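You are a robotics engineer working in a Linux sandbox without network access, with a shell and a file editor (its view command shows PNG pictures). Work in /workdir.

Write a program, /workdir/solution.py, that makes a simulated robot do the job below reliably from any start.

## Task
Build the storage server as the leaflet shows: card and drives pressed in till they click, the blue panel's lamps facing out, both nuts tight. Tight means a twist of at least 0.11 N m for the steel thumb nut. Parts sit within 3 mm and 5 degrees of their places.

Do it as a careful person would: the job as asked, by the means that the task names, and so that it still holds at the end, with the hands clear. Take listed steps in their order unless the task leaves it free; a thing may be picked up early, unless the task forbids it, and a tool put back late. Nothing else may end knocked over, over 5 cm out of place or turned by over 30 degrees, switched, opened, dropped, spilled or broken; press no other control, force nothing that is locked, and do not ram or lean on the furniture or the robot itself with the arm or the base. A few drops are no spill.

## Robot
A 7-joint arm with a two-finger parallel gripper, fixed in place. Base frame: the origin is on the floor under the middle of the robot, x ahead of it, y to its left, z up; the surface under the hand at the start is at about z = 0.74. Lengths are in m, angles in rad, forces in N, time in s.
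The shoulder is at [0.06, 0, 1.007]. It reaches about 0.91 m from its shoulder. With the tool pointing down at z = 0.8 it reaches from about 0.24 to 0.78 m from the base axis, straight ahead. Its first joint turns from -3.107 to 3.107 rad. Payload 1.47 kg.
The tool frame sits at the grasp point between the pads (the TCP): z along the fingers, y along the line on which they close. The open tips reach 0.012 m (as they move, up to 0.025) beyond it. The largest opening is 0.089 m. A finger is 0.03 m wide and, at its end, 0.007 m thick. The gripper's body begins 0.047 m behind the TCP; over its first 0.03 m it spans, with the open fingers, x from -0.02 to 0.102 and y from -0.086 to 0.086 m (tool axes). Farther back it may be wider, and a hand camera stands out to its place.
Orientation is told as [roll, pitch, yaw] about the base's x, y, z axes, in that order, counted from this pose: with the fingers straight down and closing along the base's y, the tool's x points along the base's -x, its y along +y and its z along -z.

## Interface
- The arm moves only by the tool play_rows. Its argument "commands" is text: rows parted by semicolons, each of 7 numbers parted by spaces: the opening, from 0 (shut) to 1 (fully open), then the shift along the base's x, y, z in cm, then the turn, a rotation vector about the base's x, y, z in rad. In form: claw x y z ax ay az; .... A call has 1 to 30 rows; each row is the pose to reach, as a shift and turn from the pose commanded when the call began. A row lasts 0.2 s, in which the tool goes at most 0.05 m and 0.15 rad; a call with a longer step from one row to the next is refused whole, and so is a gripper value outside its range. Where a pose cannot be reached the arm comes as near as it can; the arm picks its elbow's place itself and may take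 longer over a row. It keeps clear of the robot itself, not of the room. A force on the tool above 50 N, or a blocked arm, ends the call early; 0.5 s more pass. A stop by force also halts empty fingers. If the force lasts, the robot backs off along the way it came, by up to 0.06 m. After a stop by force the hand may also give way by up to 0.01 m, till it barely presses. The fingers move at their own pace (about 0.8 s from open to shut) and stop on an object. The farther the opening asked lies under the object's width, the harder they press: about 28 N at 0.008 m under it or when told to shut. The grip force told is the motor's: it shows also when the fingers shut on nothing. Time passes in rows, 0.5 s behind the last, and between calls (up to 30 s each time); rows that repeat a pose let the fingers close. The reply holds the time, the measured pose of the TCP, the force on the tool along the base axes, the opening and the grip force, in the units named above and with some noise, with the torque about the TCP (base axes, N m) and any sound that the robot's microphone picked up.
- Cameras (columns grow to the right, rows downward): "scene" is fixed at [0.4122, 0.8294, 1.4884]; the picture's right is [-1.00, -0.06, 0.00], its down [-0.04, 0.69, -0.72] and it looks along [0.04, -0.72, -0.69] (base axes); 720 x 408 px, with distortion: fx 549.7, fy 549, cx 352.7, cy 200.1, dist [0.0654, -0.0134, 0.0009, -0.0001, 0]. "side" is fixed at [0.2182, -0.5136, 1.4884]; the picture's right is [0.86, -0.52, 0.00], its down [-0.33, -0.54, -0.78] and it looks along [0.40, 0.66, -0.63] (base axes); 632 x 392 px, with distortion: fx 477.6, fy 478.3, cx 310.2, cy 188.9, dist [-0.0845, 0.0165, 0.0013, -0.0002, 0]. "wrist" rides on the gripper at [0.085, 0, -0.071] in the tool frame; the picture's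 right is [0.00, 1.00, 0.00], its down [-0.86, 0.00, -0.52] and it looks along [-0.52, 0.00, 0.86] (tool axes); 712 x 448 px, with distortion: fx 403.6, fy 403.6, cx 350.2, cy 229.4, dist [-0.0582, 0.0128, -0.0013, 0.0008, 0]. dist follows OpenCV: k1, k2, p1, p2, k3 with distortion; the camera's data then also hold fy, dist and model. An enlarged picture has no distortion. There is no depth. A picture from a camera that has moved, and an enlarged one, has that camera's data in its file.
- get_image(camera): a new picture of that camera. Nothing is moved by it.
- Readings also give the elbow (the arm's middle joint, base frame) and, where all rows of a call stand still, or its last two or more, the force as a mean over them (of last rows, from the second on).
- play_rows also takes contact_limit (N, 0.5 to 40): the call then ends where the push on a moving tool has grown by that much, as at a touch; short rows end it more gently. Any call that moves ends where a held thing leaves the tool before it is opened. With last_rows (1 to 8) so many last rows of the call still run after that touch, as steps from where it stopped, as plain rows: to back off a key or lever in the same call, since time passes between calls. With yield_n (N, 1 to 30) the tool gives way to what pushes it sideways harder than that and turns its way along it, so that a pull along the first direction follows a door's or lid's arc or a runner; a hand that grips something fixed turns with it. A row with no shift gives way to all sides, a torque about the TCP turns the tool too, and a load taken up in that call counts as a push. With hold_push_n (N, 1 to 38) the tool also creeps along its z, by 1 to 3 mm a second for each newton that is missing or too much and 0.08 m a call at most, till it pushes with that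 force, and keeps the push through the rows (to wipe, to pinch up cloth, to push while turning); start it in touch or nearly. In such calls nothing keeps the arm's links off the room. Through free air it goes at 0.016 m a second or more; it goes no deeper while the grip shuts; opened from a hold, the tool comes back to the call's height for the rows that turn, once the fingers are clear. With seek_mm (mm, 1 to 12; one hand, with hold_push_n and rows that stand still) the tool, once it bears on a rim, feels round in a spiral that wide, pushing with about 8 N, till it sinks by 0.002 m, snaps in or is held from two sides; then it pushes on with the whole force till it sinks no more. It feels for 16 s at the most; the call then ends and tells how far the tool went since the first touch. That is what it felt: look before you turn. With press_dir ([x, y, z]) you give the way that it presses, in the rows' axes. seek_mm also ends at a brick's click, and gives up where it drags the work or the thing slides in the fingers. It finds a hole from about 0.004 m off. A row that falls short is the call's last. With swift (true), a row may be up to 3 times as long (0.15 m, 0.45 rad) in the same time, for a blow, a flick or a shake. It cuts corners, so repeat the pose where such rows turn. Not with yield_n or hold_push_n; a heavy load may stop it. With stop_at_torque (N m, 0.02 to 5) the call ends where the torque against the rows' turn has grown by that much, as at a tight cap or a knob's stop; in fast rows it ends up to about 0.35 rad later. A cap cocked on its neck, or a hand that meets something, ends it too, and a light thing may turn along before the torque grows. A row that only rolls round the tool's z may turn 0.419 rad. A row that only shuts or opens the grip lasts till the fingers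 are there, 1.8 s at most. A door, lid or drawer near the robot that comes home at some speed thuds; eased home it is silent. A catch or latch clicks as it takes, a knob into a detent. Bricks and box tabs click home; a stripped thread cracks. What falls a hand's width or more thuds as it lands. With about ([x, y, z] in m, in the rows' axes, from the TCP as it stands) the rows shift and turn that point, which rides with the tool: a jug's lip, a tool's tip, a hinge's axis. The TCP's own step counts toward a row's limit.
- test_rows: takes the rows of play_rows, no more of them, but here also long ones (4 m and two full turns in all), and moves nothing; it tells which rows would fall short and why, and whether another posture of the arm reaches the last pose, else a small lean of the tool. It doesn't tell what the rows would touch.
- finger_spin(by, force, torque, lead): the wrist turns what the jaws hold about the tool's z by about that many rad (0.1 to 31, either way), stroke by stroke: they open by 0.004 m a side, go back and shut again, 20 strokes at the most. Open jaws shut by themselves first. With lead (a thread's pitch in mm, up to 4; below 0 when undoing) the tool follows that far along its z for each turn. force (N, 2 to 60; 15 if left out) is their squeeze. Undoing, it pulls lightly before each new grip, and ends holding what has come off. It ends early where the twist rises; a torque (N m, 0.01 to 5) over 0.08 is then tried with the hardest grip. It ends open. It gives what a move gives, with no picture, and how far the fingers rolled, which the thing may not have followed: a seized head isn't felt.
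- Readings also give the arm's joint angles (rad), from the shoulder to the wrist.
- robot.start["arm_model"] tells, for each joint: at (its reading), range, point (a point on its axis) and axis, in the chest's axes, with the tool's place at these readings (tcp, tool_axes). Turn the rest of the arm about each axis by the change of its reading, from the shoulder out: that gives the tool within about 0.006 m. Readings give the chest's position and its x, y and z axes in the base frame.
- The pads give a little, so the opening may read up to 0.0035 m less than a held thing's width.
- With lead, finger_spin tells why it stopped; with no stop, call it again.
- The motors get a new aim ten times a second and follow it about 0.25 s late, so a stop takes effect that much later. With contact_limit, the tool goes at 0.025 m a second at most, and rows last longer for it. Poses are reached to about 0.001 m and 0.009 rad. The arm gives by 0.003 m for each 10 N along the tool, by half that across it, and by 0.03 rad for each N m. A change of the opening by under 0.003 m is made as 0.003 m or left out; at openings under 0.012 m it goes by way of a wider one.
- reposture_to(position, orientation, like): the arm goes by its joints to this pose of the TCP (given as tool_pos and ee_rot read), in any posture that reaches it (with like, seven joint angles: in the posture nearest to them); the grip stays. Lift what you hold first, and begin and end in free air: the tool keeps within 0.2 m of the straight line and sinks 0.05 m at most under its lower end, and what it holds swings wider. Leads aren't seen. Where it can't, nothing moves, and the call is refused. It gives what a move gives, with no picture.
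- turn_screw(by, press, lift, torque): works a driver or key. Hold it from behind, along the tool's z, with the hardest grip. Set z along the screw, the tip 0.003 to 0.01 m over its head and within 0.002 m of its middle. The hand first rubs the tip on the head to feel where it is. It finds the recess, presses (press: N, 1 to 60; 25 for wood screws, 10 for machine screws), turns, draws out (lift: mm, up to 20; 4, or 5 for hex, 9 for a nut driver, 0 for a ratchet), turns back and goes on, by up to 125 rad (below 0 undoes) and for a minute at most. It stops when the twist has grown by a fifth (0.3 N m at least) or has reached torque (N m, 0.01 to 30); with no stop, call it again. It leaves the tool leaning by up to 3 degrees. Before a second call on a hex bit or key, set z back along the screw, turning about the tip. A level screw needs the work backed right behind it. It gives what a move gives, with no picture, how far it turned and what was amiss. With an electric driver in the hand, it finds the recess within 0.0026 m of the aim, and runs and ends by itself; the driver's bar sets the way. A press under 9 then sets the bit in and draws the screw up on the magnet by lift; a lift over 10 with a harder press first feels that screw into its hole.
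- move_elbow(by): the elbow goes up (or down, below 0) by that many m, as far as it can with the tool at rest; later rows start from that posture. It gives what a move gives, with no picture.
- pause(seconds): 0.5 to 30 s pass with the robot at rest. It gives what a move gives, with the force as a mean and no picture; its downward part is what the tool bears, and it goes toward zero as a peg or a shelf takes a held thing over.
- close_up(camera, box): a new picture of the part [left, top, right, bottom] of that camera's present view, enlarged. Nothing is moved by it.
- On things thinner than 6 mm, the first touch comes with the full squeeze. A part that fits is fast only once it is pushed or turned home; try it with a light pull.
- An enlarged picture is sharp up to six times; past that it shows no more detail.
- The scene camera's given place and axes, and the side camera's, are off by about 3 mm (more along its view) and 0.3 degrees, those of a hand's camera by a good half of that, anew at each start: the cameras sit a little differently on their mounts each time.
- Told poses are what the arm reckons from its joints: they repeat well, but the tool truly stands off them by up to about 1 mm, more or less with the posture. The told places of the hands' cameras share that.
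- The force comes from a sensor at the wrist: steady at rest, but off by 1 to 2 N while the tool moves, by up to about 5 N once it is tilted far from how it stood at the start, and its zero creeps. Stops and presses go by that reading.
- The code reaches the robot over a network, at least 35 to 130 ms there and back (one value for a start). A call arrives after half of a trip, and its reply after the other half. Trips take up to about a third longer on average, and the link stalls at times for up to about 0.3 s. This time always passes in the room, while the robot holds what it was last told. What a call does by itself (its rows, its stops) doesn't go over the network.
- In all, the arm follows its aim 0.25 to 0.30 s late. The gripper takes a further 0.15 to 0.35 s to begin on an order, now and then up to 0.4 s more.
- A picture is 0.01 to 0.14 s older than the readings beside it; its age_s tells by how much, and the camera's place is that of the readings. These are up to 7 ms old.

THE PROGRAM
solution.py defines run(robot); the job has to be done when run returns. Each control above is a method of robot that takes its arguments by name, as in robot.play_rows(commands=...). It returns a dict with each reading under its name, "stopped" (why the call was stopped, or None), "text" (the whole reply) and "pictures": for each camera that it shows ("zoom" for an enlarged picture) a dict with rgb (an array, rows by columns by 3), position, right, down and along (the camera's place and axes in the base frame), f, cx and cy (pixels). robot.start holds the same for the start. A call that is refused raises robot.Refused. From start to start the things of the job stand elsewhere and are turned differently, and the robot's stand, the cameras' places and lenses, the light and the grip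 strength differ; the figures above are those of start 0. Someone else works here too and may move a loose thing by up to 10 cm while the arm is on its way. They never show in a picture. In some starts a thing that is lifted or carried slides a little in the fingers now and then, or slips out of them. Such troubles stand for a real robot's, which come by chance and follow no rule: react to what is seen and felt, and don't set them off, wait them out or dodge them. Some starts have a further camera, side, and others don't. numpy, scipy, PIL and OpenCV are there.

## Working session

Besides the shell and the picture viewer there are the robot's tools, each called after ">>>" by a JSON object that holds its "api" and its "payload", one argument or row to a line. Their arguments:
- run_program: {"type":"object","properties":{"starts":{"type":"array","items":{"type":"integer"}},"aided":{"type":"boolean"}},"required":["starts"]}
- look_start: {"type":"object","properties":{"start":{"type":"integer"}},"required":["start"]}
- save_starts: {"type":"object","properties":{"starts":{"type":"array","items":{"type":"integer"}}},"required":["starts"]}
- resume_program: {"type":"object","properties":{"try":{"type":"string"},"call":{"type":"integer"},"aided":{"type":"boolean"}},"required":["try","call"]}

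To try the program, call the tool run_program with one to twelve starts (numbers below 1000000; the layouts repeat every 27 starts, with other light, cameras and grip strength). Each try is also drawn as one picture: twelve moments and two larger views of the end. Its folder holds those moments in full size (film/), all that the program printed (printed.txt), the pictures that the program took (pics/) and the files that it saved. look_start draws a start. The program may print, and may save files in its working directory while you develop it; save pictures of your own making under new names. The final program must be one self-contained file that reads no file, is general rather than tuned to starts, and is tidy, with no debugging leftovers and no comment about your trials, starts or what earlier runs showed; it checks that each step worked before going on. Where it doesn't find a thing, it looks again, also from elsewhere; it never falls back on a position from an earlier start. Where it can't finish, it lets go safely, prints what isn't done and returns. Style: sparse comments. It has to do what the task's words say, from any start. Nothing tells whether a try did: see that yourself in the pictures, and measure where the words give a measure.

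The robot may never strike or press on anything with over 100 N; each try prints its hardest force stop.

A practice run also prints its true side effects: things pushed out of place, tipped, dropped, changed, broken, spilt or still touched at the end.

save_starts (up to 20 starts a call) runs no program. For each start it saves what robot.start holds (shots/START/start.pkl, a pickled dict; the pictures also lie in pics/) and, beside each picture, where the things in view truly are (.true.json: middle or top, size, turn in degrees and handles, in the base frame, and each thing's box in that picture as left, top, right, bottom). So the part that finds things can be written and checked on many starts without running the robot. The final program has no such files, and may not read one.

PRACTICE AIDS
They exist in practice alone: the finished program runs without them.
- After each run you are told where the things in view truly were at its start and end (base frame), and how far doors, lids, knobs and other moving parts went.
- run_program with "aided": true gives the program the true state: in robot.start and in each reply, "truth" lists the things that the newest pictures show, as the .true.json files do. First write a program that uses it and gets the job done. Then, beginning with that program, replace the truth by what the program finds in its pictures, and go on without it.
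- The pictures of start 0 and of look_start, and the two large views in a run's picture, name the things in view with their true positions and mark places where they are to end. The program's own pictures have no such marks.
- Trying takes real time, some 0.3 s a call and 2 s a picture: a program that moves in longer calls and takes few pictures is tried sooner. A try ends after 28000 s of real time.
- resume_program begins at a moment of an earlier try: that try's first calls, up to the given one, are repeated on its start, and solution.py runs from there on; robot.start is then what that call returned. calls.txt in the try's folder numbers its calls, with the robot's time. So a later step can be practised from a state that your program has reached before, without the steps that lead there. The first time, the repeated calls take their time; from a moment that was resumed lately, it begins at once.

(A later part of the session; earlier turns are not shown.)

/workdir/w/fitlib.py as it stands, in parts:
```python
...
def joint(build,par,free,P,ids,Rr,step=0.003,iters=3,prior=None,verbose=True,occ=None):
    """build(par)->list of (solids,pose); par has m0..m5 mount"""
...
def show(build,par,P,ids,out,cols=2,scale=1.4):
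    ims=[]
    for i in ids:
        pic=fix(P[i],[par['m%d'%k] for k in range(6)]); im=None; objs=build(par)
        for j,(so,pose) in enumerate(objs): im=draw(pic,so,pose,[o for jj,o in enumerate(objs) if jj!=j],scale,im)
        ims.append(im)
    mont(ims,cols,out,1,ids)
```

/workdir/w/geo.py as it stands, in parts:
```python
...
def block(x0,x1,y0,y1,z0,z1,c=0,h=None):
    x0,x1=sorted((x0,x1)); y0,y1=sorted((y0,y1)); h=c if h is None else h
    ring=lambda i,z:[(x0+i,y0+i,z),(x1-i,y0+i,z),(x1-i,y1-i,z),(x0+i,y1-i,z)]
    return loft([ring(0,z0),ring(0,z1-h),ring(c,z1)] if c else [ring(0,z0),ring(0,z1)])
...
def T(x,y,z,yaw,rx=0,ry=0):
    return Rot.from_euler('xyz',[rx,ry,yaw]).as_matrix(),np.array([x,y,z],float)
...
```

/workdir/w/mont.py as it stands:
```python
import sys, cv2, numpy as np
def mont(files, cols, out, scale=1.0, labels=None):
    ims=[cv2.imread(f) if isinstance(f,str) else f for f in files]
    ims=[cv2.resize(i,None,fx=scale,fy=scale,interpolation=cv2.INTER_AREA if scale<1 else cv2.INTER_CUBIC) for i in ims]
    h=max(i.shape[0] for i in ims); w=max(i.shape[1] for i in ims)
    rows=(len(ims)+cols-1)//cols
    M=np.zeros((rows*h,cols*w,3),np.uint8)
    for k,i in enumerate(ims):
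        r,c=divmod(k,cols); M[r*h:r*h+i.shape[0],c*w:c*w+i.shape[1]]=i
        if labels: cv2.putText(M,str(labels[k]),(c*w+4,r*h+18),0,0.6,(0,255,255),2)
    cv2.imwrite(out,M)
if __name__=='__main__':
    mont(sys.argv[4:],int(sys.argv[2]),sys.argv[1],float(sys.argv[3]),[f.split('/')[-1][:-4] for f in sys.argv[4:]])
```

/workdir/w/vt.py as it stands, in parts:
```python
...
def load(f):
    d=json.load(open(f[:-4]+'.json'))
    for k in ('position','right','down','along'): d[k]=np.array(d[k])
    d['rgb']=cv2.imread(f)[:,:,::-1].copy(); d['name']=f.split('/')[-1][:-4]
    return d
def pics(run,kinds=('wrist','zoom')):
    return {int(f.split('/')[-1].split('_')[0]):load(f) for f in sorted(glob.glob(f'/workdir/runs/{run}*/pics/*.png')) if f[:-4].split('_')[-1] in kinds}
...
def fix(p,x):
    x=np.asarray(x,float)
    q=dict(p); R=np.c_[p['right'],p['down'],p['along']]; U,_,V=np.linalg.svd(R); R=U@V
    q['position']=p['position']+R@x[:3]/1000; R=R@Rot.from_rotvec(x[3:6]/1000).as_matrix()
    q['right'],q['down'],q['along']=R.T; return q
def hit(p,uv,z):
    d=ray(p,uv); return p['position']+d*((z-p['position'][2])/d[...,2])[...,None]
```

```bash
cd /workdir; ls shots/6/pics; python3 -c "
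import json
d=json.load(open('shots/6/pics/000_scene.true.json'))
print(type(d))
for t in (d if isinstance(d,list) else d.get('things',d)): print(t)
"; ls runs; ls runs/010_start6 runs/005_start0/pics | head -80
```

```text
000_scene.json
000_scene.png
000_scene.true.json
000_side.json
000_side.png
000_side.true.json
000_wrist.json
000_wrist.png
000_wrist.true.json
<class 'dict'>
{'name': 'server frame', 'centre': [0.551, 0.048, 0.807], 'size': [0.134, 0.17, 0.135], 'yaw': 6.0, 'tilt': 0, 'foot_top_z': [0.74, 0.875], 'box': [258, 142, 360, 268]}
{'name': 'server fan', 'centre': [0.71, 0.311, 0.788], 'size': [0.08, 0.015, 0.08], 'yaw': -94.0, 'tilt': 0, 'foot_top_z': [0.748, 0.828], 'box': [132, 267, 182, 328]}
{'name': 'dust screen', 'centre': [0.704, 0.217, 0.796], 'size': [0.08, 0.003, 0.096], 'yaw': -94.0, 'tilt': 0, 'foot_top_z': [0.748, 0.844], 'box': [169, 220, 211, 280]}
{'name': 'drive comb', 'centre': [0.343, 0.107, 0.748], 'size': [0.1, 0.022, 0.015], 'yaw': 33.0, 'tilt': 0, 'foot_top_z': [0.74, 0.755], 'box': [377, 272, 435, 295]}
{'name': 'front panel', 'centre': [0.662, -0.165, 0.803], 'size': [0.109, 0.003, 0.111], 'yaw': -90.0, 'tilt': 0, 'foot_top_z': [0.748, 0.859], 'box': [293, 73, 320, 142]}
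{'name': 'vented panel', 'centre': [0.699, -0.165, 0.803], 'size': [0.109, 0.003, 0.111], 'yaw': -90.0, 'tilt': 0, 'foot_top_z': [0.748, 0.859], 'box': [276, 69, 304, 136]}
{'name': 'side panel', 'centre': [0.736, -0.165, 0.803], 'size': [0.145, 0.003, 0.111], 'yaw': -90.0, 'tilt': 0, 'foot_top_z': [0.748, 0.859], 'box': [255, 58, 292, 138]}
{'name': 'side panel', 'centre': [0.773, -0.165, 0.803], 'size': [0.145, 0.003, 0.111], 'yaw': -90.0, 'tilt': 0, 'foot_top_z': [0.748, 0.859], 'box': [238, 54, 277, 132]}
{'name': 'server lid', 'centre': [0.526, -0.174, 0.754], 'size': [0.134, 0.17, 0.028], 'yaw': 0.0, 'tilt': 0, 'foot_top_z': [0.74, 0.768], 'box': [324, 110, 407, 185]}
{'name': 'hard drive', 'centre': [0.611, 0.336, 0.798], 'size': [0.009, 0.07, 0.1], 'yaw': -94.0, 'tilt': 0, 'foot_top_z': [0.748, 0.848], 'box': [173, 307, 225, 352]}
{'name': 'hard drive', 'centre': [0.608, 0.292, 0.798], 'size': [0.009, 0.07, 0.1], 'yaw': -94.0, 'tilt': 0, 'foot_top_z': [0.748, 0.848], 'box': [190, 283, 240, 329]}
{'name': 'hard drive', 'centre': [0.606, 0.248, 0.798], 'size': [0.009, 0.07, 0.1], 'yaw': -94.0, 'tilt': 0, 'foot_top_z': [0.748, 0.848], 'box': [207, 261, 255, 306]}
{'name': 'hard drive', 'centre': [0.603, 0.204, 0.798], 'size': [0.009, 0.07, 0.1], 'yaw': -94.0, 'tilt': 0, 'foot_top_z': [0.748, 0.848], 'box': [223, 241, 268, 286]}
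{'name': 'controller card', 'centre': [0.513, 0.276, 0.777], 'size': [0.084, 0.008, 0.058], 'yaw': -94.0, 'tilt': 2, 'foot_top_z': [0.748, 0.806], 'box': [257, 296, 287, 352]}
{'name': 'steel thumb nut', 'centre': [0.415, 0.0, 0.747], 'size': [0.018, 0.018, 0.014], 'yaw': -131.0, 'tilt': 0, 'foot_top_z': [0.74, 0.754], 'box': [384, 219, 394, 229]}
{'name': 'steel thumb nut', 'centre': [0.418, -0.141, 0.747], 'size': [0.018, 0.018, 0.014], 'yaw': 0.0, 'tilt': 0, 'foot_top_z': [0.74, 0.754], 'box': [407, 165, 417, 175]}
003_start0
004_start0
005_start0
006_start0
007_start6
008_start6
009_start6
010_start6
runs/005_start0/pics:
000_scene.json
000_scene.png
000_side.json
000_side.png
000_wrist.json
000_wrist.png
002_zoom.json
002_zoom.png
003_zoom.json
003_zoom.png
004_zoom.json
004_zoom.png
005_zoom.json
005_zoom.png
006_zoom.json
006_zoom.png
007_zoom.json
007_zoom.png
008_zoom.json
008_zoom.png
009_zoom.json
009_zoom.png
010_zoom.json
010_zoom.png
011_zoom.json
011_zoom.png
012_zoom.json
012_zoom.png
013_zoom.json
013_zoom.png
017_wrist.json
017_wrist.png

runs/010_start6:
calls.txt
film
film.png
pics
printed.txt
solution.py
```

View /workdir/start0/pics/000_scene.png

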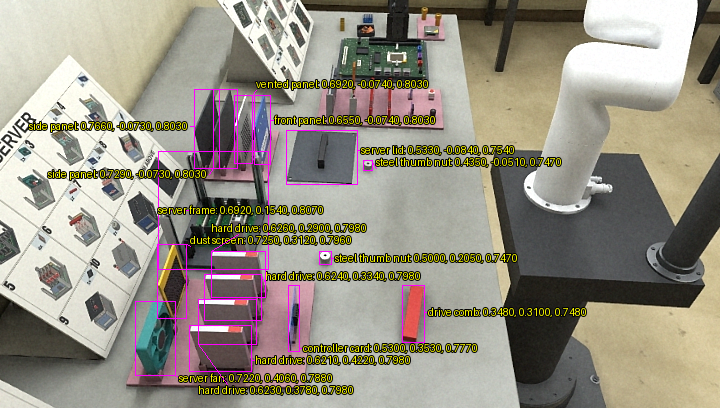

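```bash
cd /workdir; python3 w/mont.py w/m1.png 3 0.7 runs/005_start0/pics/00[2-9]_zoom.png runs/005_start0/pics/01[0-3]_zoom.png
```

```text
(no output)
```

View /workdir/w/m1.png

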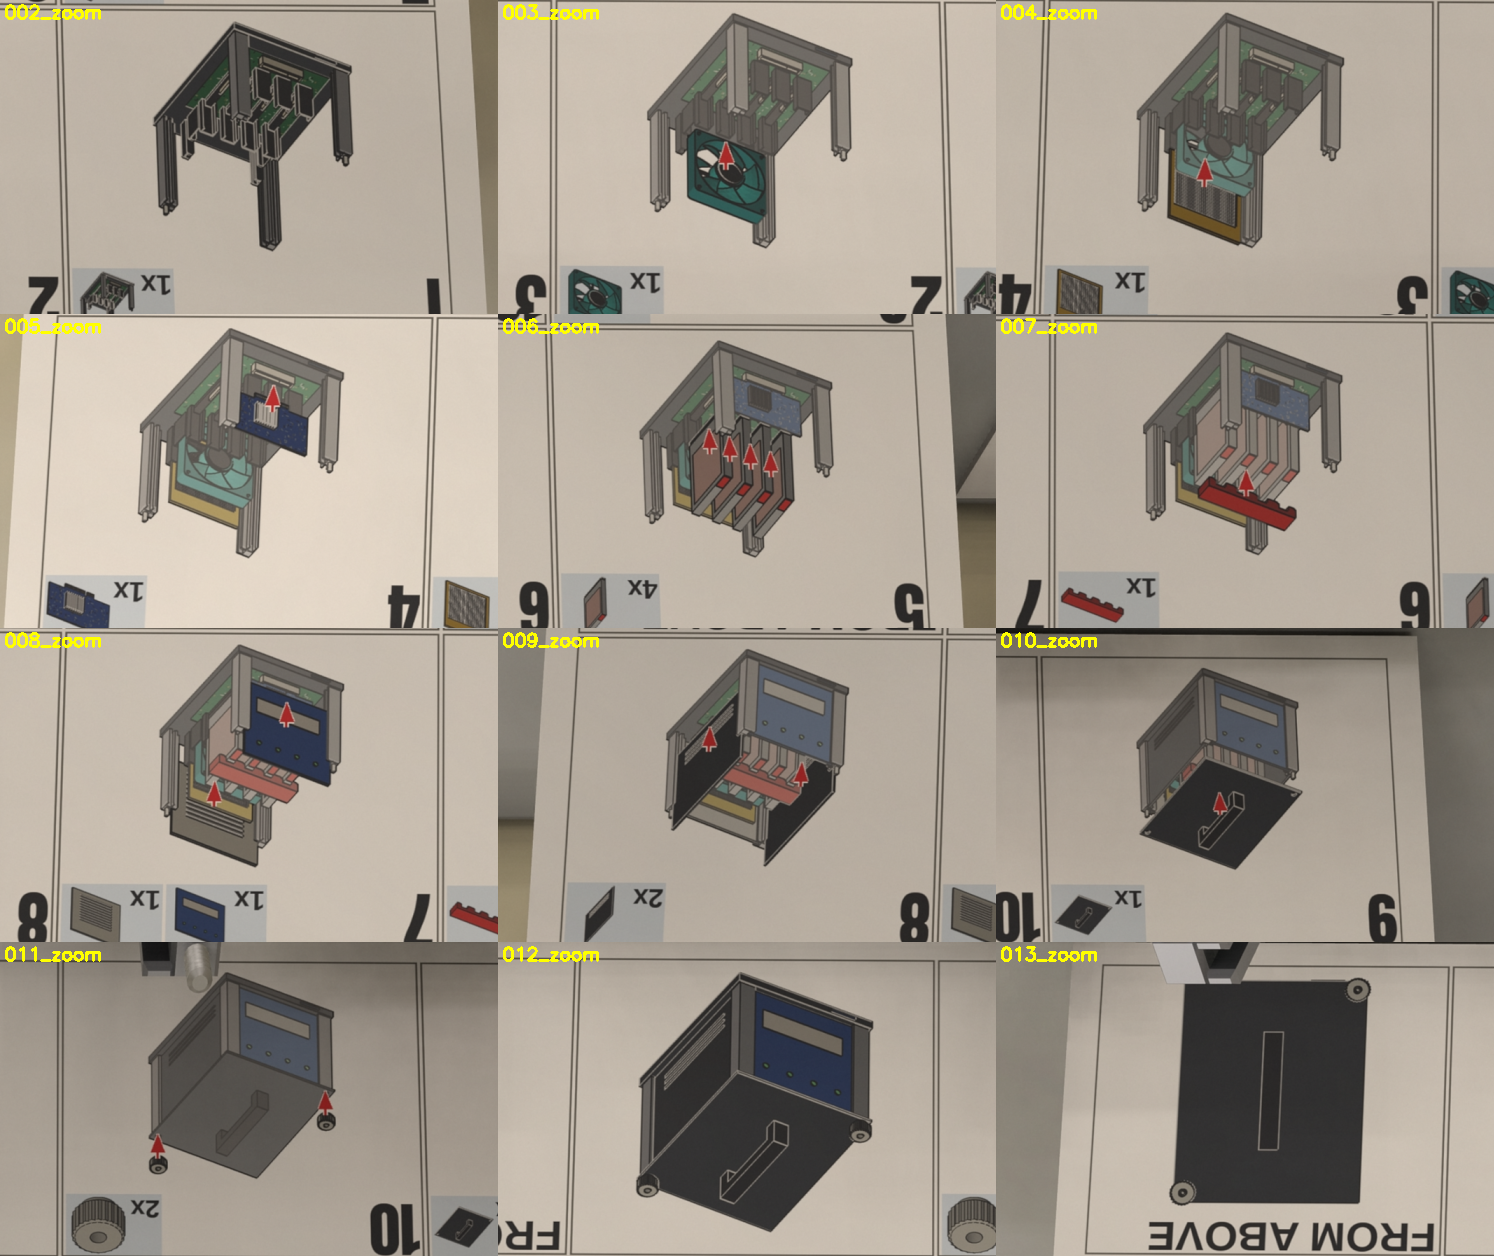

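```bash
cd /workdir; python3 -c "
import cv2,numpy as np
ims=[]
for n in ('008','007'):
    im=cv2.imread(f'runs/005_start0/pics/{n}_zoom.png')[::-1,::-1]
    im=im[90:440,200:530]
    im=cv2.resize(im,None,fx=3,fy=3,interpolation=cv2.INTER_CUBIC)
    im=(255*(im/255.)**0.7).astype(np.uint8)
    for k in range(0,1050,50):
        cv2.putText(im,str(k),(k,12),0,0.35,(255,0,0),1); cv2.putText(im,str(k),(0,k),0,0.35,(255,0,0),1)
    ims.append(im)
cv2.imwrite('w/m1.png',ims[0]); cv2.imwrite('w/m2.png',ims[1])
"
```

```text
(no output)
```

View /workdir/w/m1.png

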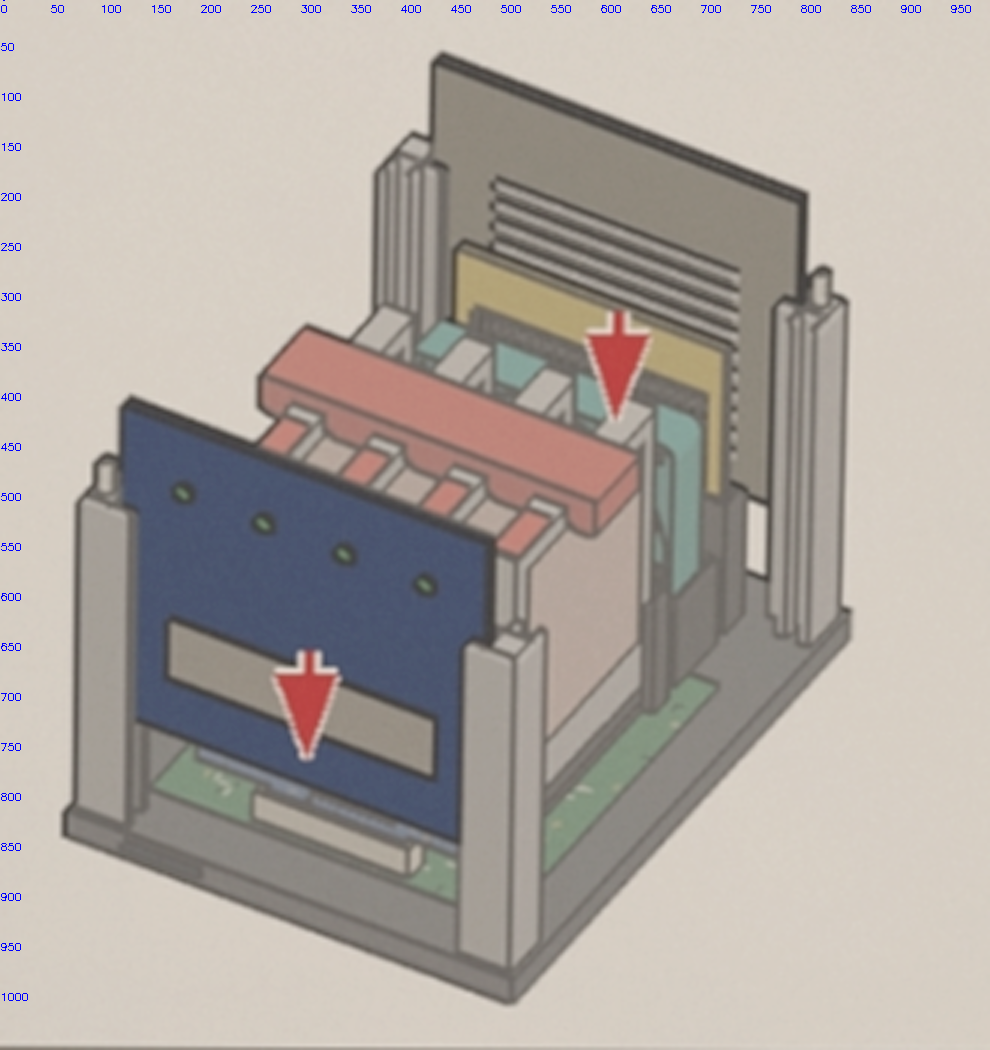

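```bash
cd /workdir; python3 -c "
import numpy as np
from scipy.optimize import least_squares
X=np.array([(-67,-85,0),(67,-85,0),(67,85,0),(-67,-85,12),(67,-85,12),(67,85,12),(-60,-78,135),(60,78,135),(65,-83,123),(65,83,123),(-65,-83,123)],float)
U=np.array([(64,835),(512,1002),(850,638),(64,812),(512,975),(850,610),(107,459),(822,270),(514,657),(847,300),(78,503)],float)
def pr(p,X):
    h=np.c_[X,np.ones(len(X))]; u=h@p[:4]; v=h@p[4:8]; w=X@p[8:11]*1e-4+1
    return np.c_[u/w,v/w]
A=np.linalg.lstsq(np.c_[X,np.ones(len(X))],U,rcond=None)[0]
p=np.r_[A[:,0],A[:,1],0,0,0]
r=least_squares(lambda p:(pr(p,X)-U).ravel(),p); p=r.x; print(p.round(3),r.fun.round(1))
C=np.array([(-50,11,0),(-50,-11,0),(50,-11,0),(50,11,0),(-50,-11,-15),(50,-11,-15)],float); V=np.array([(307,326),(260,372),(597,500),(640,455),(260,405),(596,535)],float)
r=least_squares(lambda q:(pr(p,C+[0,q[0],q[1]])-V).ravel(),[0,120]); print('comb',r.x,r.fun.round(1))
C=np.array([(36.3+4.75,-35,0),(36.3-4.75,-35,0),(36.3+4.75,35,0),(-36.3-4.75,35,0),(-36.3+4.75,35,0)]); V=np.array([(521,557),(495,546),(652,408),(384,305),(411,315)],float)
r=least_squares(lambda q:(pr(p,C+[0,q[0],q[1]])-V).ravel(),[0,120]); print('drive',r.x,r.fun.round(1))
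"
```

```text
[ 3.30800e+00  1.98600e+00  2.50000e-02  4.55043e+02  1.15300e+00
 -2.12400e+00 -2.78900e+00  7.40643e+02 -8.36000e-01  9.50000e-02
 -5.53000e-01] [ 0.3  4.9 -0.8  2.9 -0.5  2.4  0.7 -4.9 -0.2 -3.2  0.4 -2.8 -1.6  3.
 -0.6  0.7  1.1  0.3  0.7 -0.4  0.5 -3. ]
comb [ -5.58339548 123.73898364] [-2.7  1.2  0.6  2.1  0.3 -6.1  1.4 -8.5 -0.  10.7  0.4  0.7]
drive [ -5.11584147 115.87115807] [-1.6 -1.4 -7.7 -1.9  7.4 -2.9 -1.4  2.5  3.4  3.7]
```

```bash
cd /workdir; cat runs/010_start6/solution.py | tail -40; ls runs/010_start6/pics/*.png | xargs -n1 basename | tr '\n' ' '; python3 -c "
import pickle; print({k:round(float(v),2) for k,v in pickle.load(open('w/spar.pkl','rb')).items()})"; cat w/fitsmall.py
```

```text
        return s.last
    def home(s,p,yaw):
        j7=np.pi-(yaw-az(p))%(2*np.pi)
        s.p,s.R=np.array(p,float),ori(yaw)
        return s.take(s.r.reposture_to(position=list(p),orientation=[0,0,yaw],like=[az(p),0,0,1.8,0,1.5,j7]))
    def say(s,tag=''):
        r=s.last; print(tag,r['clock'],r['tool_pos'],r['ee_rot'],'F',r['force'],r['moment'],'w',r['width'],r['grasp_force'],'q',r['joint angles'],r['stopped'],[l for l in r['text'].split('\n') if l.split(':')[0] not in ('clock','tool_pos','ee_rot','force','moment','width','grasp_force','joint angles','elbow','chest position','chest axes',"joints allow a turn about the tool's z of")])
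def zoom(robot,pic,Q,z):
    u,v=proj(pic,Q); w,h=356/z,224/z
    u=np.clip(u,w,712-w); v=np.clip(v,h,448-h)
    return robot.close_up(camera='wrist',box=[int(u-w),int(v-h),int(u+w),int(v+h)])
def look(a,robot,P,dist,yaw,pitch,zooms=(),**kw):
    R=ori(yaw,pitch); p=np.array(P)-R@LOOK*dist-R@CAM
    r=a.go(p,R,hold=1,**kw)
    g=robot.get_image(camera='wrist'); pic=g['pictures']['wrist']
    print('look',a.e,r['joint angles'])
    for Q,z in zooms: zoom(robot,pic,Q,z)
    return g
def run(robot):
    a=Arm(robot)
    a.home([0.5,0.05,1.02],np.pi/2)
    A=np.array([0.61,0.27,0.79]); B=np.array([0.715,-0.165,0.80])
    fan=[0.71,0.311,0.788]; scr=[0.704,0.217,0.796]; card=[0.513,0.276,0.775]; d0=[0.603,0.204,0.79]; d3=[0.611,0.336,0.79]
    ZA=[(A,1.3),(fan,3),(scr,3),(card,3.5),(d0,2.5),(d3,2.5)]
    for yaw,pitch in ((0.7,0),(1.57,0.1),(2.6,0.3),(4.0,0.1),(5.9,0)):
        look(a,robot,A,0.33,yaw,pitch,ZA)
    ZB=[(B,1.5),([0.68,-0.11,0.76],5),([0.75,-0.09,0.76],5),([0.68,-0.22,0.76],5),([0.75,-0.24,0.76],5)]
    for yaw,pitch in ((5.5,-0.1),(4.7,0),(1.57,0),(0.6,-0.1)):
        look(a,robot,B,0.33,yaw,pitch,ZB)
    L=np.array([0.526,-0.174,0.75])
    for yaw,pitch in ((0.6,0),(1.57,0.5),(3.2,-0.2),(4.7,0)):
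        look(a,robot,L,0.30,yaw,pitch,[(L,1.6),(L,3.5),(L+[-0.062,-0.08,-0.007],6),(L+[0.062,0.08,-0.007],6),([0.418,-0.141,0.747],6)])
    C=np.array([0.343,0.107,0.748])
    for yaw,pitch in ((5.3,-0.4),(3.7,0.5),(2.15,-0.4),(1.0,0)):
        look(a,robot,C,0.27,yaw,pitch,[(C,3.2),([0.415,0,0.747],6)])
    a.go([0.4,0.1,1.0],ori(2.0))
    for g in (1,0.5,0.25,0.1,0.03,0):
        a.rel(g=g,hold=3); a.say(); robot.get_image(camera='wrist')
    a.rel(g=0,hold=3)
    robot.close_up(camera='wrist',box=[250,230,450,356])
000_scene.png 000_side.png 000_wrist.png 004_wrist.png 005_zoom.png 006_zoom.png 007_zoom.png 008_zoom.png 009_zoom.png 010_zoom.png 013_wrist.png 014_zoom.png 015_zoom.png 016_zoom.png 017_zoom.png 018_zoom.png 019_zoom.png 021_wrist.png 022_zoom.png 023_zoom.png 024_zoom.png 025_zoom.png 026_zoom.png 027_zoom.png 030_wrist.png 031_zoom.png 032_zoom.png 033_zoom.png 034_zoom.png 035_zoom.png 036_zoom.png 038_wrist.png 039_zoom.png 040_zoom.png 041_zoom.png 042_zoom.png 044_zoom.png 045_zoom.png 047_wrist.png 048_zoom.png 049_zoom.png 050_zoom.png 051_zoom.png 052_zoom.png 055_wrist.png 056_zoom.png 057_zoom.png 058_zoom.png 059_zoom.png 060_zoom.png 063_wrist.png 064_zoom.png 066_zoom.png 067_zoom.png 068_zoom.png 069_zoom.png 073_wrist.png 074_zoom.png 075_zoom.png 076_zoom.png 077_zoom.png 078_zoom.png 080_wrist.png 081_zoom.png 082_zoom.png 083_zoom.png 084_zoom.png 085_zoom.png 088_wrist.png 089_zoom.png 090_zoom.png 091_zoom.png 092_zoom.png 093_zoom.png 095_wrist.png 096_zoom.png 097_zoom.png 098_zoom.png 099_zoom.png 100_zoom.png 103_wrist.png 104_zoom.png 105_zoom.png 106_zoom.png 107_zoom.png 108_zoom.png 110_wrist.png 111_zoom.png 112_zoom.png 115_wrist.png 116_zoom.png 117_zoom.png 119_wrist.png 120_zoom.png 121_zoom.png 124_wrist.png 125_zoom.png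 126_zoom.png 129_wrist.png 132_wrist.png 134_wrist.png 136_wrist.png 139_wrist.png 141_wrist.png 143_zoom.png {'m0': -1.93, 'm1': -0.73, 'm2': 2.91, 'm3': -3.07, 'm4': 2.5, 'm5': 0.39, 'z': 740.0, 'lx': 526.57, 'ly': -173.17, 'lyaw': 0.5, 'cx': 342.82, 'cy': 107.23, 'cyaw': 32.68, 'n1x': 418.34, 'n1y': -140.24, 'n2x': 415.51, 'n2y': 0.66, 'bx': 67.0, 'by': 85.0, 'lt': 2.84, 'hx': 60.06, 'hy': 78.1, 'hr': 3.32, 'hw': 6.77, 'hl': 44.6, 'hz': 26.4, 'hb': 19.74, 'cl': 49.95, 'cw': 10.9, 'ch': 14.39, 'cz': 3.72, 'cn': 5.87, 'pitch': 24.42, 'nh': 2.84, 'nr': 8.28, 'nz': 14.0}
from fitlib import *
import types,pickle
par=dict(m0=-2,m1=0,m2=2.8,m3=-1.5,m4=3,m5=-0.5,z=740,lx=526.5,ly=-174,lyaw=0.5,cx=343,cy=107,cyaw=33,n1x=418,n1y=-141,n2x=415,n2y=0,
 bx=67,by=85,lt=3,hx=60,hy=78,hr=3.3,hw=6.8,hl=45,hz=28,hb=20,cl=50,cw=11,ch=15,cz=8,cn=5.3,pitch=24.7,nh=2.6,nr=8.0,nz=14)
def build(p):
    p=types.SimpleNamespace(**p)
    L=[block(-p.bx,p.bx,-p.by,p.by,0,p.lt),block(-p.hw,p.hw,-p.hl,p.hl,p.hb,p.hz),line(circ(p.hx,p.hy,p.lt,p.hr)),line(circ(-p.hx,-p.hy,p.lt,p.hr))]
    L+=[block(-p.hw,p.hw,s*(p.hl-12),s*p.hl,p.lt,p.hb) for s in (-1,1)]
    C=[block(-p.cl,p.cl,-p.cw,p.cw,p.cz,p.ch)]
    xs=[-p.cl]+[(k-1.5)*p.pitch+s*p.cn for k in range(4) for s in (-1,1)]+[p.cl]
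    C+=[block(xs[2*k],xs[2*k+1],-p.cw,p.cw,0,p.cz) for k in range(5)]
    N=[line(circ(0,0,p.nz,p.nh,12)),line(circ(0,0,p.nz,p.nr,24))]
    z=p.z/1000
    return [(L,T(p.lx/1000,p.ly/1000,z,np.radians(p.lyaw))),(C,T(p.cx/1000,p.cy/1000,z,np.radians(p.cyaw))),(N,T(p.n1x/1000,p.n1y/1000,z,0)),(N,T(p.n2x/1000,p.n2y/1000,z,0))]
P=pics('010'); P={i:p for i,p in P.items() if 80<=i<=126 and i not in (98,99)}
if __name__=='__main__':
    W=[i for i in P if 'dist' in P[i]]; Z=[i for i in P if i not in W and P[i]['f']<1500]
    base=['m%d'%i for i in range(6)]+'lx ly lyaw cx cy cyaw n1x n1y n2x n2y'.split()
    joint(build,par,base,P,W,5,0.002,iters=4); joint(build,par,base,P,W+Z,4,0.002)
    joint(build,par,base+'lt hx hy hr hw hl hz cl cw cn cz nh nr'.split(),P,list(P),lambda p:3+p['f']/500,0.0015,iters=4)
    joint(build,par,base+'lt hx hy hr hw hl hz cl cw cn cz nh nr pitch ch hb'.split(),P,list(P),3,0.0015,iters=4)
    show(build,par,P,[82,83,97,111,116,121,100,107,90],'m1.png',3,0.93); pickle.dump(par,open('spar.pkl','wb'))
```

```bash
cd /workdir; python3 w/mont.py w/m1.png 2 1.0 $(ls runs/010_start6/pics/*_wrist.png | sed -n 2,7p)
```

```text
(no output)
```

View /workdir/w/m1.png

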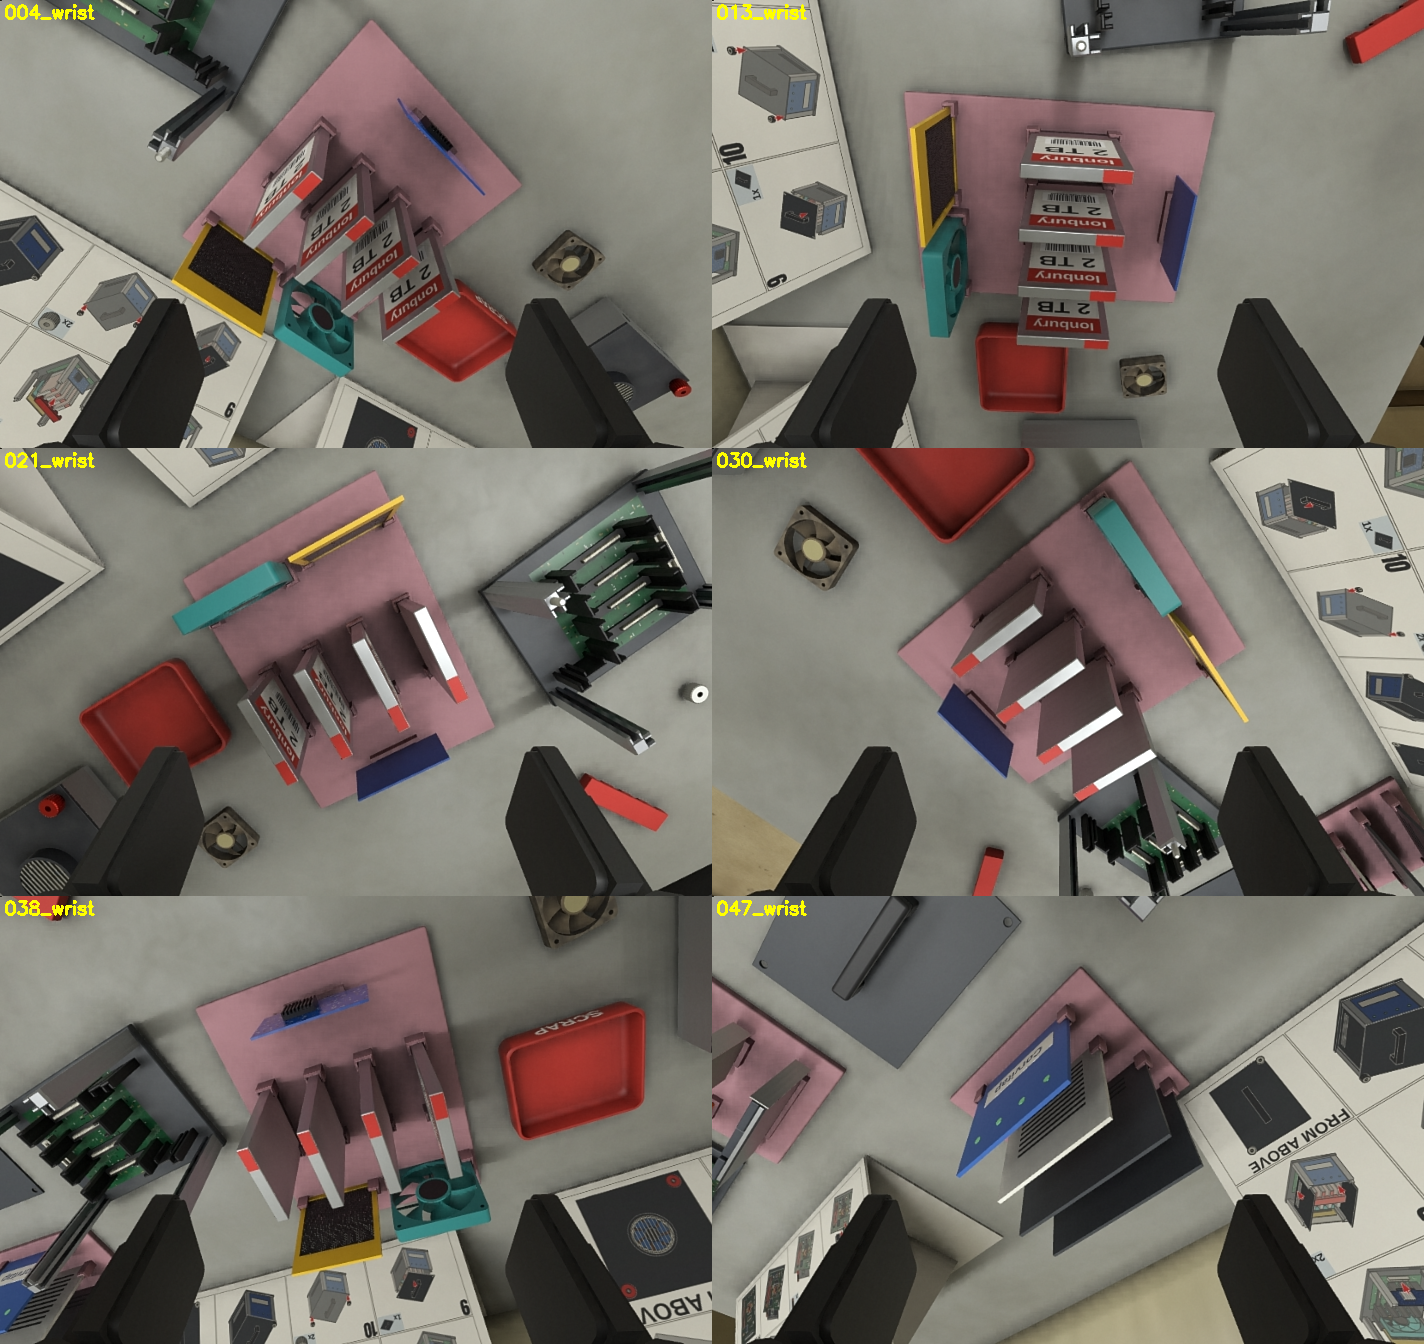

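```bash
cd /workdir; P=runs/010_start6/pics; python3 w/mont.py w/m1.png 2 1.0 $P/008_zoom.png $P/017_zoom.png $P/025_zoom.png $P/042_zoom.png $P/015_zoom.png $P/016_zoom.png $P/050_zoom.png $P/064_zoom.png
```

```text
(no output)
```

View /workdir/w/m1.png

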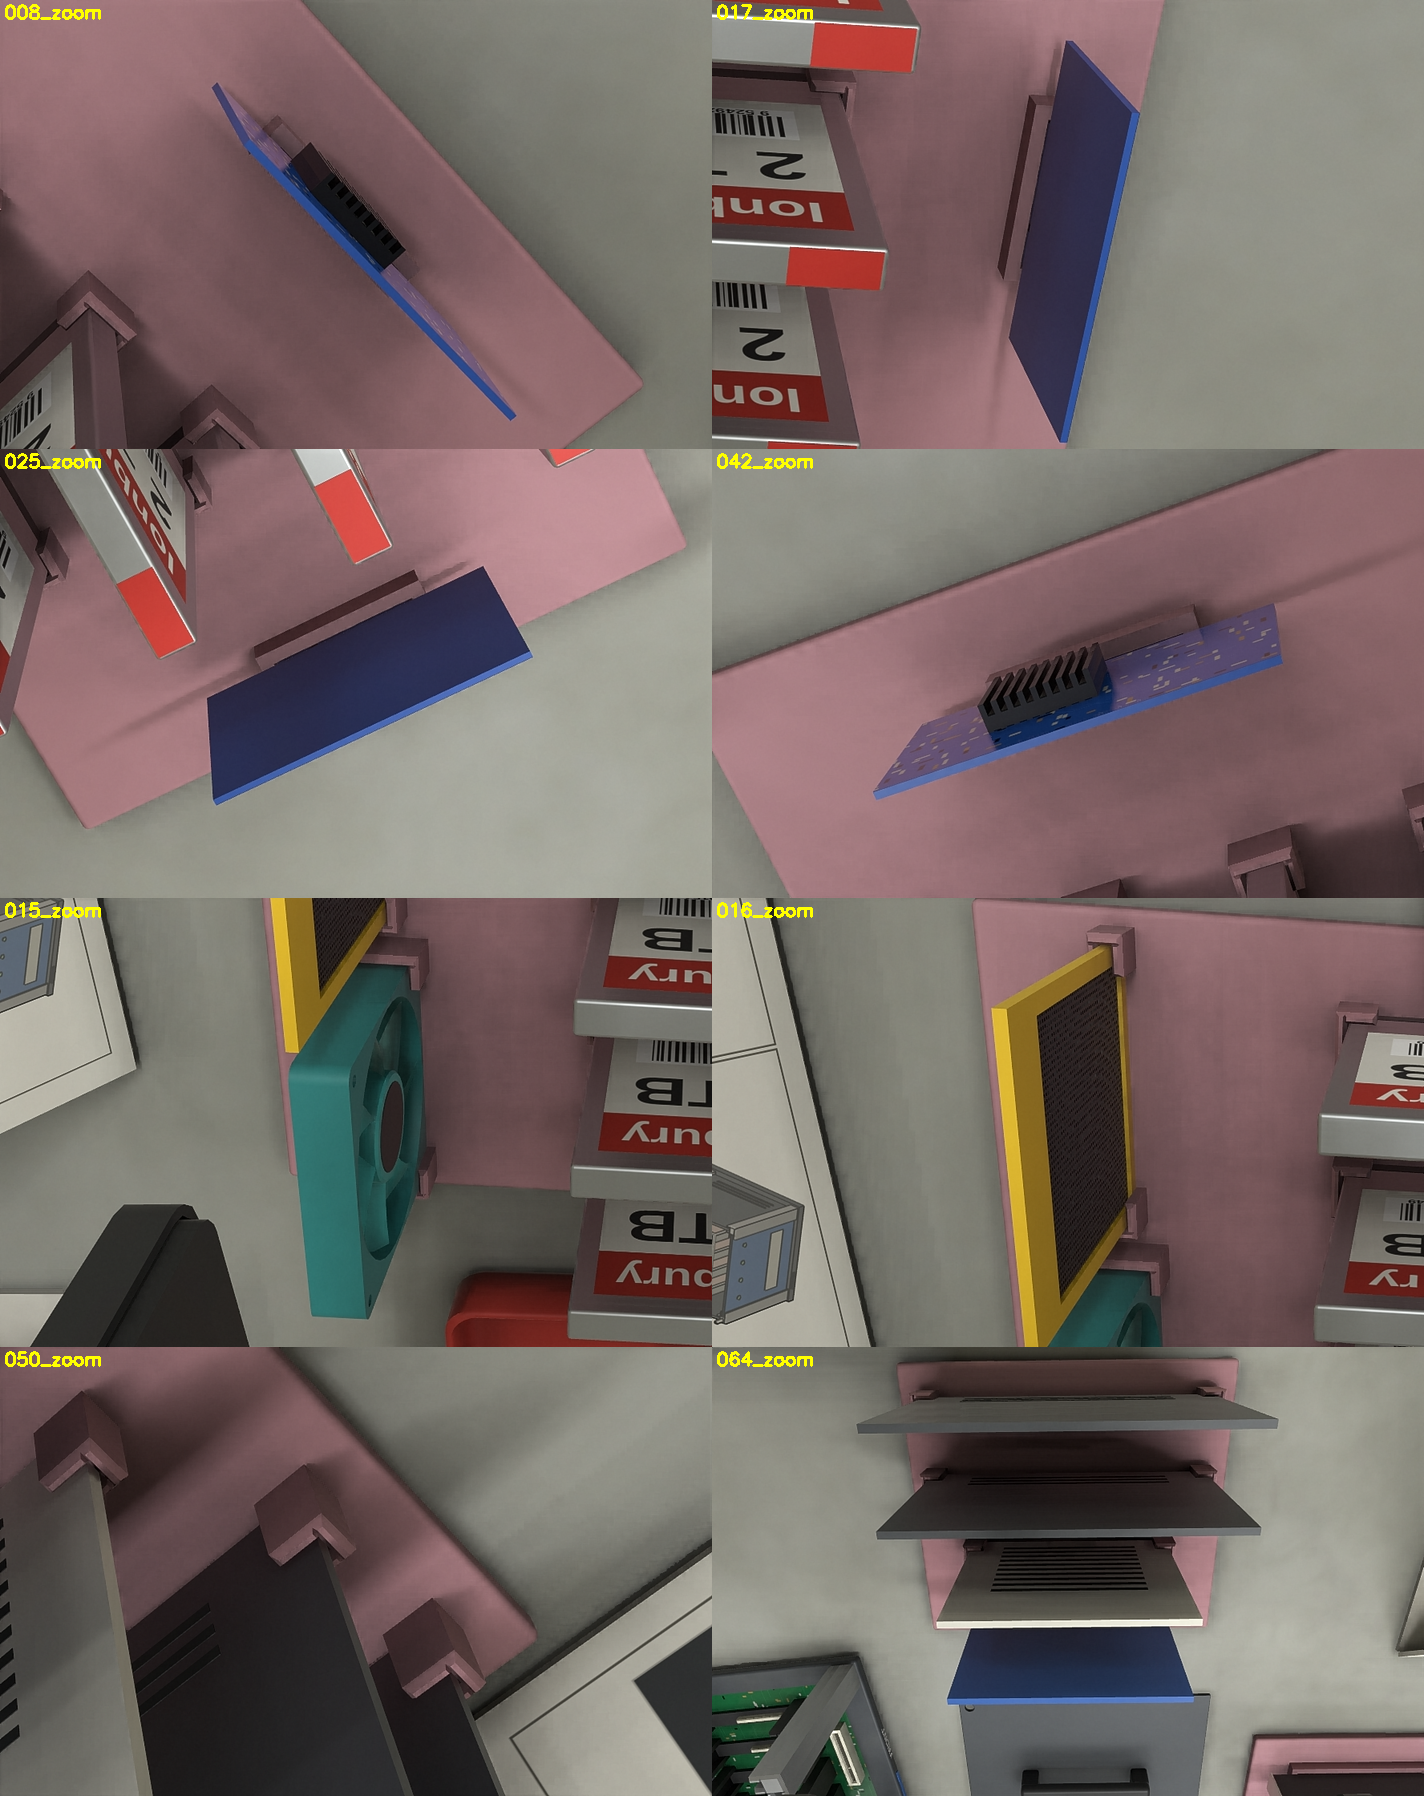

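```bash
cd /workdir/w; cat > fitrack.py <<'EOF'
from fitlib import *
import types,pickle
P=pics('010'); P={i:p for i,p in P.items() if 4<=i<=78}
sp=pickle.load(open('spar.pkl','rb')); m=[sp['m%d'%k] for k in range(6)]
# plate corners by intersecting rays
for i,cs in ((4,[(371,20),(521,184)]),(13,[(905-712,93),(1214-712,113),(1173-712,301)]),(21,[(376,471-448),(184,580-448),(321,808-448),(494,726-448)]),(30,[(1130-712,462-448),(899-712,652-448),(1245-712,647-448)]),(47,[(1080-712,968-896),(951-712,1098-896),(1190-712,1085-896)])):
    print(i,(hit(fix(P[i],m),np.array(cs,float),0.748)*1000).round(1).tolist())
print((hit(fix(P[64],m),np.array([(899-712,1360-1347),(1238-712,1358-1347),(934-712,1629-1347),(1207-712,1629-1347)],float),0.748)*1000).round(1))
EOF
python3 fitrack.py
```

```text
4 [[487.1, 184.1, 748.0], [497.6, 370.8, 748.0]]
13 [[738.4, 169.4, 748.0], [487.5, 184.6, 748.0], [498.7, 371.1, 748.0]]
21 [[738.1, 168.3, 748.0], [749.6, 355.4, 748.0], [498.4, 372.1, 748.0], [487.2, 184.0, 748.0]]
30 [[750.6, 356.3, 748.0], [500.8, 371.1, 748.0], [740.2, 169.5, 748.0]]
47 [[645.9, -79.3, 748.0], [646.4, -244.3, 748.0], [791.1, -79.2, 748.0]]
[[ 791.1  -80.8  748. ]
 [ 790.6 -247.4  748. ]
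 [ 646.2  -79.6  748. ]
 [ 644.7 -248.7  748. ]]
```

```bash
cd /workdir/w; cat > fitrack.py <<'EOF'
from fitlib import *
import types,pickle
P=pics('010'); P={i:p for i,p in P.items() if 4<=i<=78}
sp=pickle.load(open('spar.pkl','rb'))
par={'m%d'%k:sp['m%d'%k] for k in range(6)}
par.update(ax=618.5,ay=270,ayaw=-93.5,aw=93.5,al=125.7,bx=718.3,by=-163.7,byaw=-90,bw=84,bl=72.7,rz=7.5)
parts=dict(fan=(40,7.5,0,80),scr=(40,1.5,0,96),card=(42,0.8,10,58),d0=(4.75,35,0,100),d1=(4.75,35,0,100),d2=(4.75,35,0,100),d3=(4.75,35,0,100),fr=(54.5,1.5,0,111),ve=(54.5,1.5,0,111),s0=(72.5,1.5,0,111),s1=(72.5,1.5,0,111))
pos=dict(fan=(-47,88.5),scr=(47,88.5),card=(0,-103),d0=(66,-11),d1=(22,-11),d2=(-22,-11),d3=(-66,-11),fr=(0,-55.5),ve=(0,-18.5),s0=(0,18.5),s1=(0,55.5))
for k,v in parts.items():
    par.update({k+'x':pos[k][0],k+'y':pos[k][1],k+'rx':0,k+'ry':0})
    par.update({k+'w':v[0],k+'t':v[1],k+'b':v[2],k+'h':v[3]})
par['cardrx']=2
def build(p):
    A=T(p['ax']/1000,p['ay']/1000,0.74,np.radians(p['ayaw'])); B=T(p['bx']/1000,p['by']/1000,0.74,np.radians(p['byaw']))
    O=[([block(-p['aw'],p['aw'],-p['al'],p['al'],0,p['rz'])],A),([block(-p['bw'],p['bw'],-p['bl'],p['bl'],0,p['rz'])],B)]
    for k in parts:
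        R,t=B if k in('fr','ve','s0','s1') else A
        r,o=T(p[k+'x']/1000,p[k+'y']/1000,0.008,0,np.radians(p[k+'rx']),np.radians(p[k+'ry']))
        w,th,b,h=[p[k+s] for s in 'wtbh']; S=[block(-w,w,-th,th,b,h)]
        if k=='fan': S=[block(-w,w,-th,th,b,h,0)]
        O.append((S,(R@r,R@o+t)))
    return O
if __name__=='__main__':
    W=[i for i in P if 'dist' in P[i]]; Z=[i for i in P if i not in W and P[i]['f']<1500]
    base='ax ay ayaw aw al bx by byaw bw bl'.split()+[k+s for k in parts for s in ('x','y')]
    lean=[k+('ry' if k[0]=='d' else 'rx') for k in parts]
    joint(build,par,base,P,W,4,0.004,iters=3); joint(build,par,base+lean+['m%d'%i for i in range(6)],P,W+Z,3,0.004,iters=3)
    joint(build,par,base+lean+['rz','cardb']+[k+s for k in parts for s in 'wth'],P,W+Z,3,0.004,iters=3)
    show(build,par,P,[5,14,8,25,15,64],'m1.png',2,1.1); pickle.dump(par,open('rpar.pkl','wb'))
EOF
time python3 fitrack.py
```

```text
n 8841 med 0.36 {'ax': 618.77, 'ay': 270.43, 'ayaw': -93.49, 'aw': 94.31, 'al': 126.68, 'bx': 718.28, 'by': -163.27, 'byaw': -89.87, 'bw': 84.35, 'bl': 72.2, 'fanx': -46.99, 'fany': 87.99, 'scrx': 47.04, 'scry': 87.92, 'cardx': -0.18, 'cardy': -101.49, 'd0x': 66.25, 'd0y': -12.2, 'd1x': 22.32, 'd1y': -12.18, 'd2x': -21.68, 'd2y': -12.19, 'd3x': -65.69, 'd3y': -12.11, 'frx': 0.27, 'fry': -55.64, 'vex': 0.18, 'vey': -18.66, 's0x': 0.28, 's0y': 18.39, 's1x': 0.27, 's1y': 55.4}
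n 24928 med 0.4 {'ax': 618.84, 'ay': 270.42, 'ayaw': -93.46, 'aw': 94.6, 'al': 127.09, 'bx': 718.33, 'by': -163.05, 'byaw': -89.86, 'bw': 84.58, 'bl': 72.51, 'fanx': -47.23, 'fany': 88.04, 'scrx': 46.94, 'scry': 88.01, 'cardx': -0.06, 'cardy': -101.35, 'd0x': 66.15, 'd0y': -12.3, 'd1x': 21.69, 'd1y': -12.23, 'd2x': -22.1, 'd2y': -12.1, 'd3x': -66.3, 'd3y': -12.01, 'frx': 0.35, 'fry': -55.48, 'vex': 0.4, 'vey': -18.7, 's0x': 0.41, 's0y': 18.45, 's1x': 0.46, 's1y': 55.57, 'fanrx': -0.03, 'scrrx': 0.0, 'cardrx': 2.62, 'd0ry': 0.14, 'd1ry': 0.32, 'd2ry': 0.04, 'd3ry': 0.14, 'frrx': 0.12, 'verx': -0.06, 's0rx': -0.03, 's1rx': 0.01, 'm0': -1.0, 'm1': -0.64, 'm2': 2.34, 'm3': -2.34, 'm4': -0.37, 'm5': -0.75}
n 24752 med 0.33 {'ax': 618.87, 'ay': 270.45, 'ayaw': -93.46, 'aw': 94.69, 'al': 127.19, 'bx': 718.37, 'by': -163.18, 'byaw': -89.86, 'bw': 84.63, 'bl': 72.46, 'fanx': -47.19, 'fany': 88.03, 'scrx': 46.99, 'scry': 87.99, 'cardx': -0.1, 'cardy': -102.1, 'd0x': 66.0, 'd0y': -12.09, 'd1x': 21.87, 'd1y': -12.01, 'd2x': -22.14, 'd2y': -12.12, 'd3x': -66.19, 'd3y': -12.21, 'frx': 0.22, 'fry': -55.53, 'vex': 0.25, 'vey': -18.83, 's0x': 0.27, 's0y': 18.41, 's1x': 0.36, 's1y': 55.54, 'fanrx': -0.0, 'scrrx': -0.02, 'cardrx': 1.75, 'd0ry': 0.07, 'd1ry': 0.12, 'd2ry': 0.08, 'd3ry': 0.07, 'frrx': 0.12, 'verx': -0.1, 's0rx': -0.01, 's1rx': 0.03, 'rz': 7.06, 'cardb': 8.5, 'fanw': 39.99, 'fant': 7.51, 'fanh': 80.08, 'scrw': 40.07, 'scrt': 1.52, 'scrh': 95.89, 'cardw': 41.98, 'cardt': 0.9, 'cardh': 58.27, 'd0w': 4.41, 'd0t': 34.77, 'd0h': 99.77, 'd1w': 4.5, 'd1t': 34.73, 'd1h': 99.7, 'd2w': 4.5, 'd2t': 34.81, 'd2h': 99.57, 'd3w': 4.57, 'd3t': 34.77, 'd3h': 99.85, 'frw': 54.53, 'frt': 1.49, 'frh': 111.09, 'vew': 54.56, 'vet': 1.61, 'veh': 111.23, 's0w': 72.57, 's0t': 1.55, 's0h': 111.2, 's1w':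 72.59, 's1t': 1.52, 's1h': 111.17}
real	0m20.309s
user	0m20.418s
sys	0m1.807s
```

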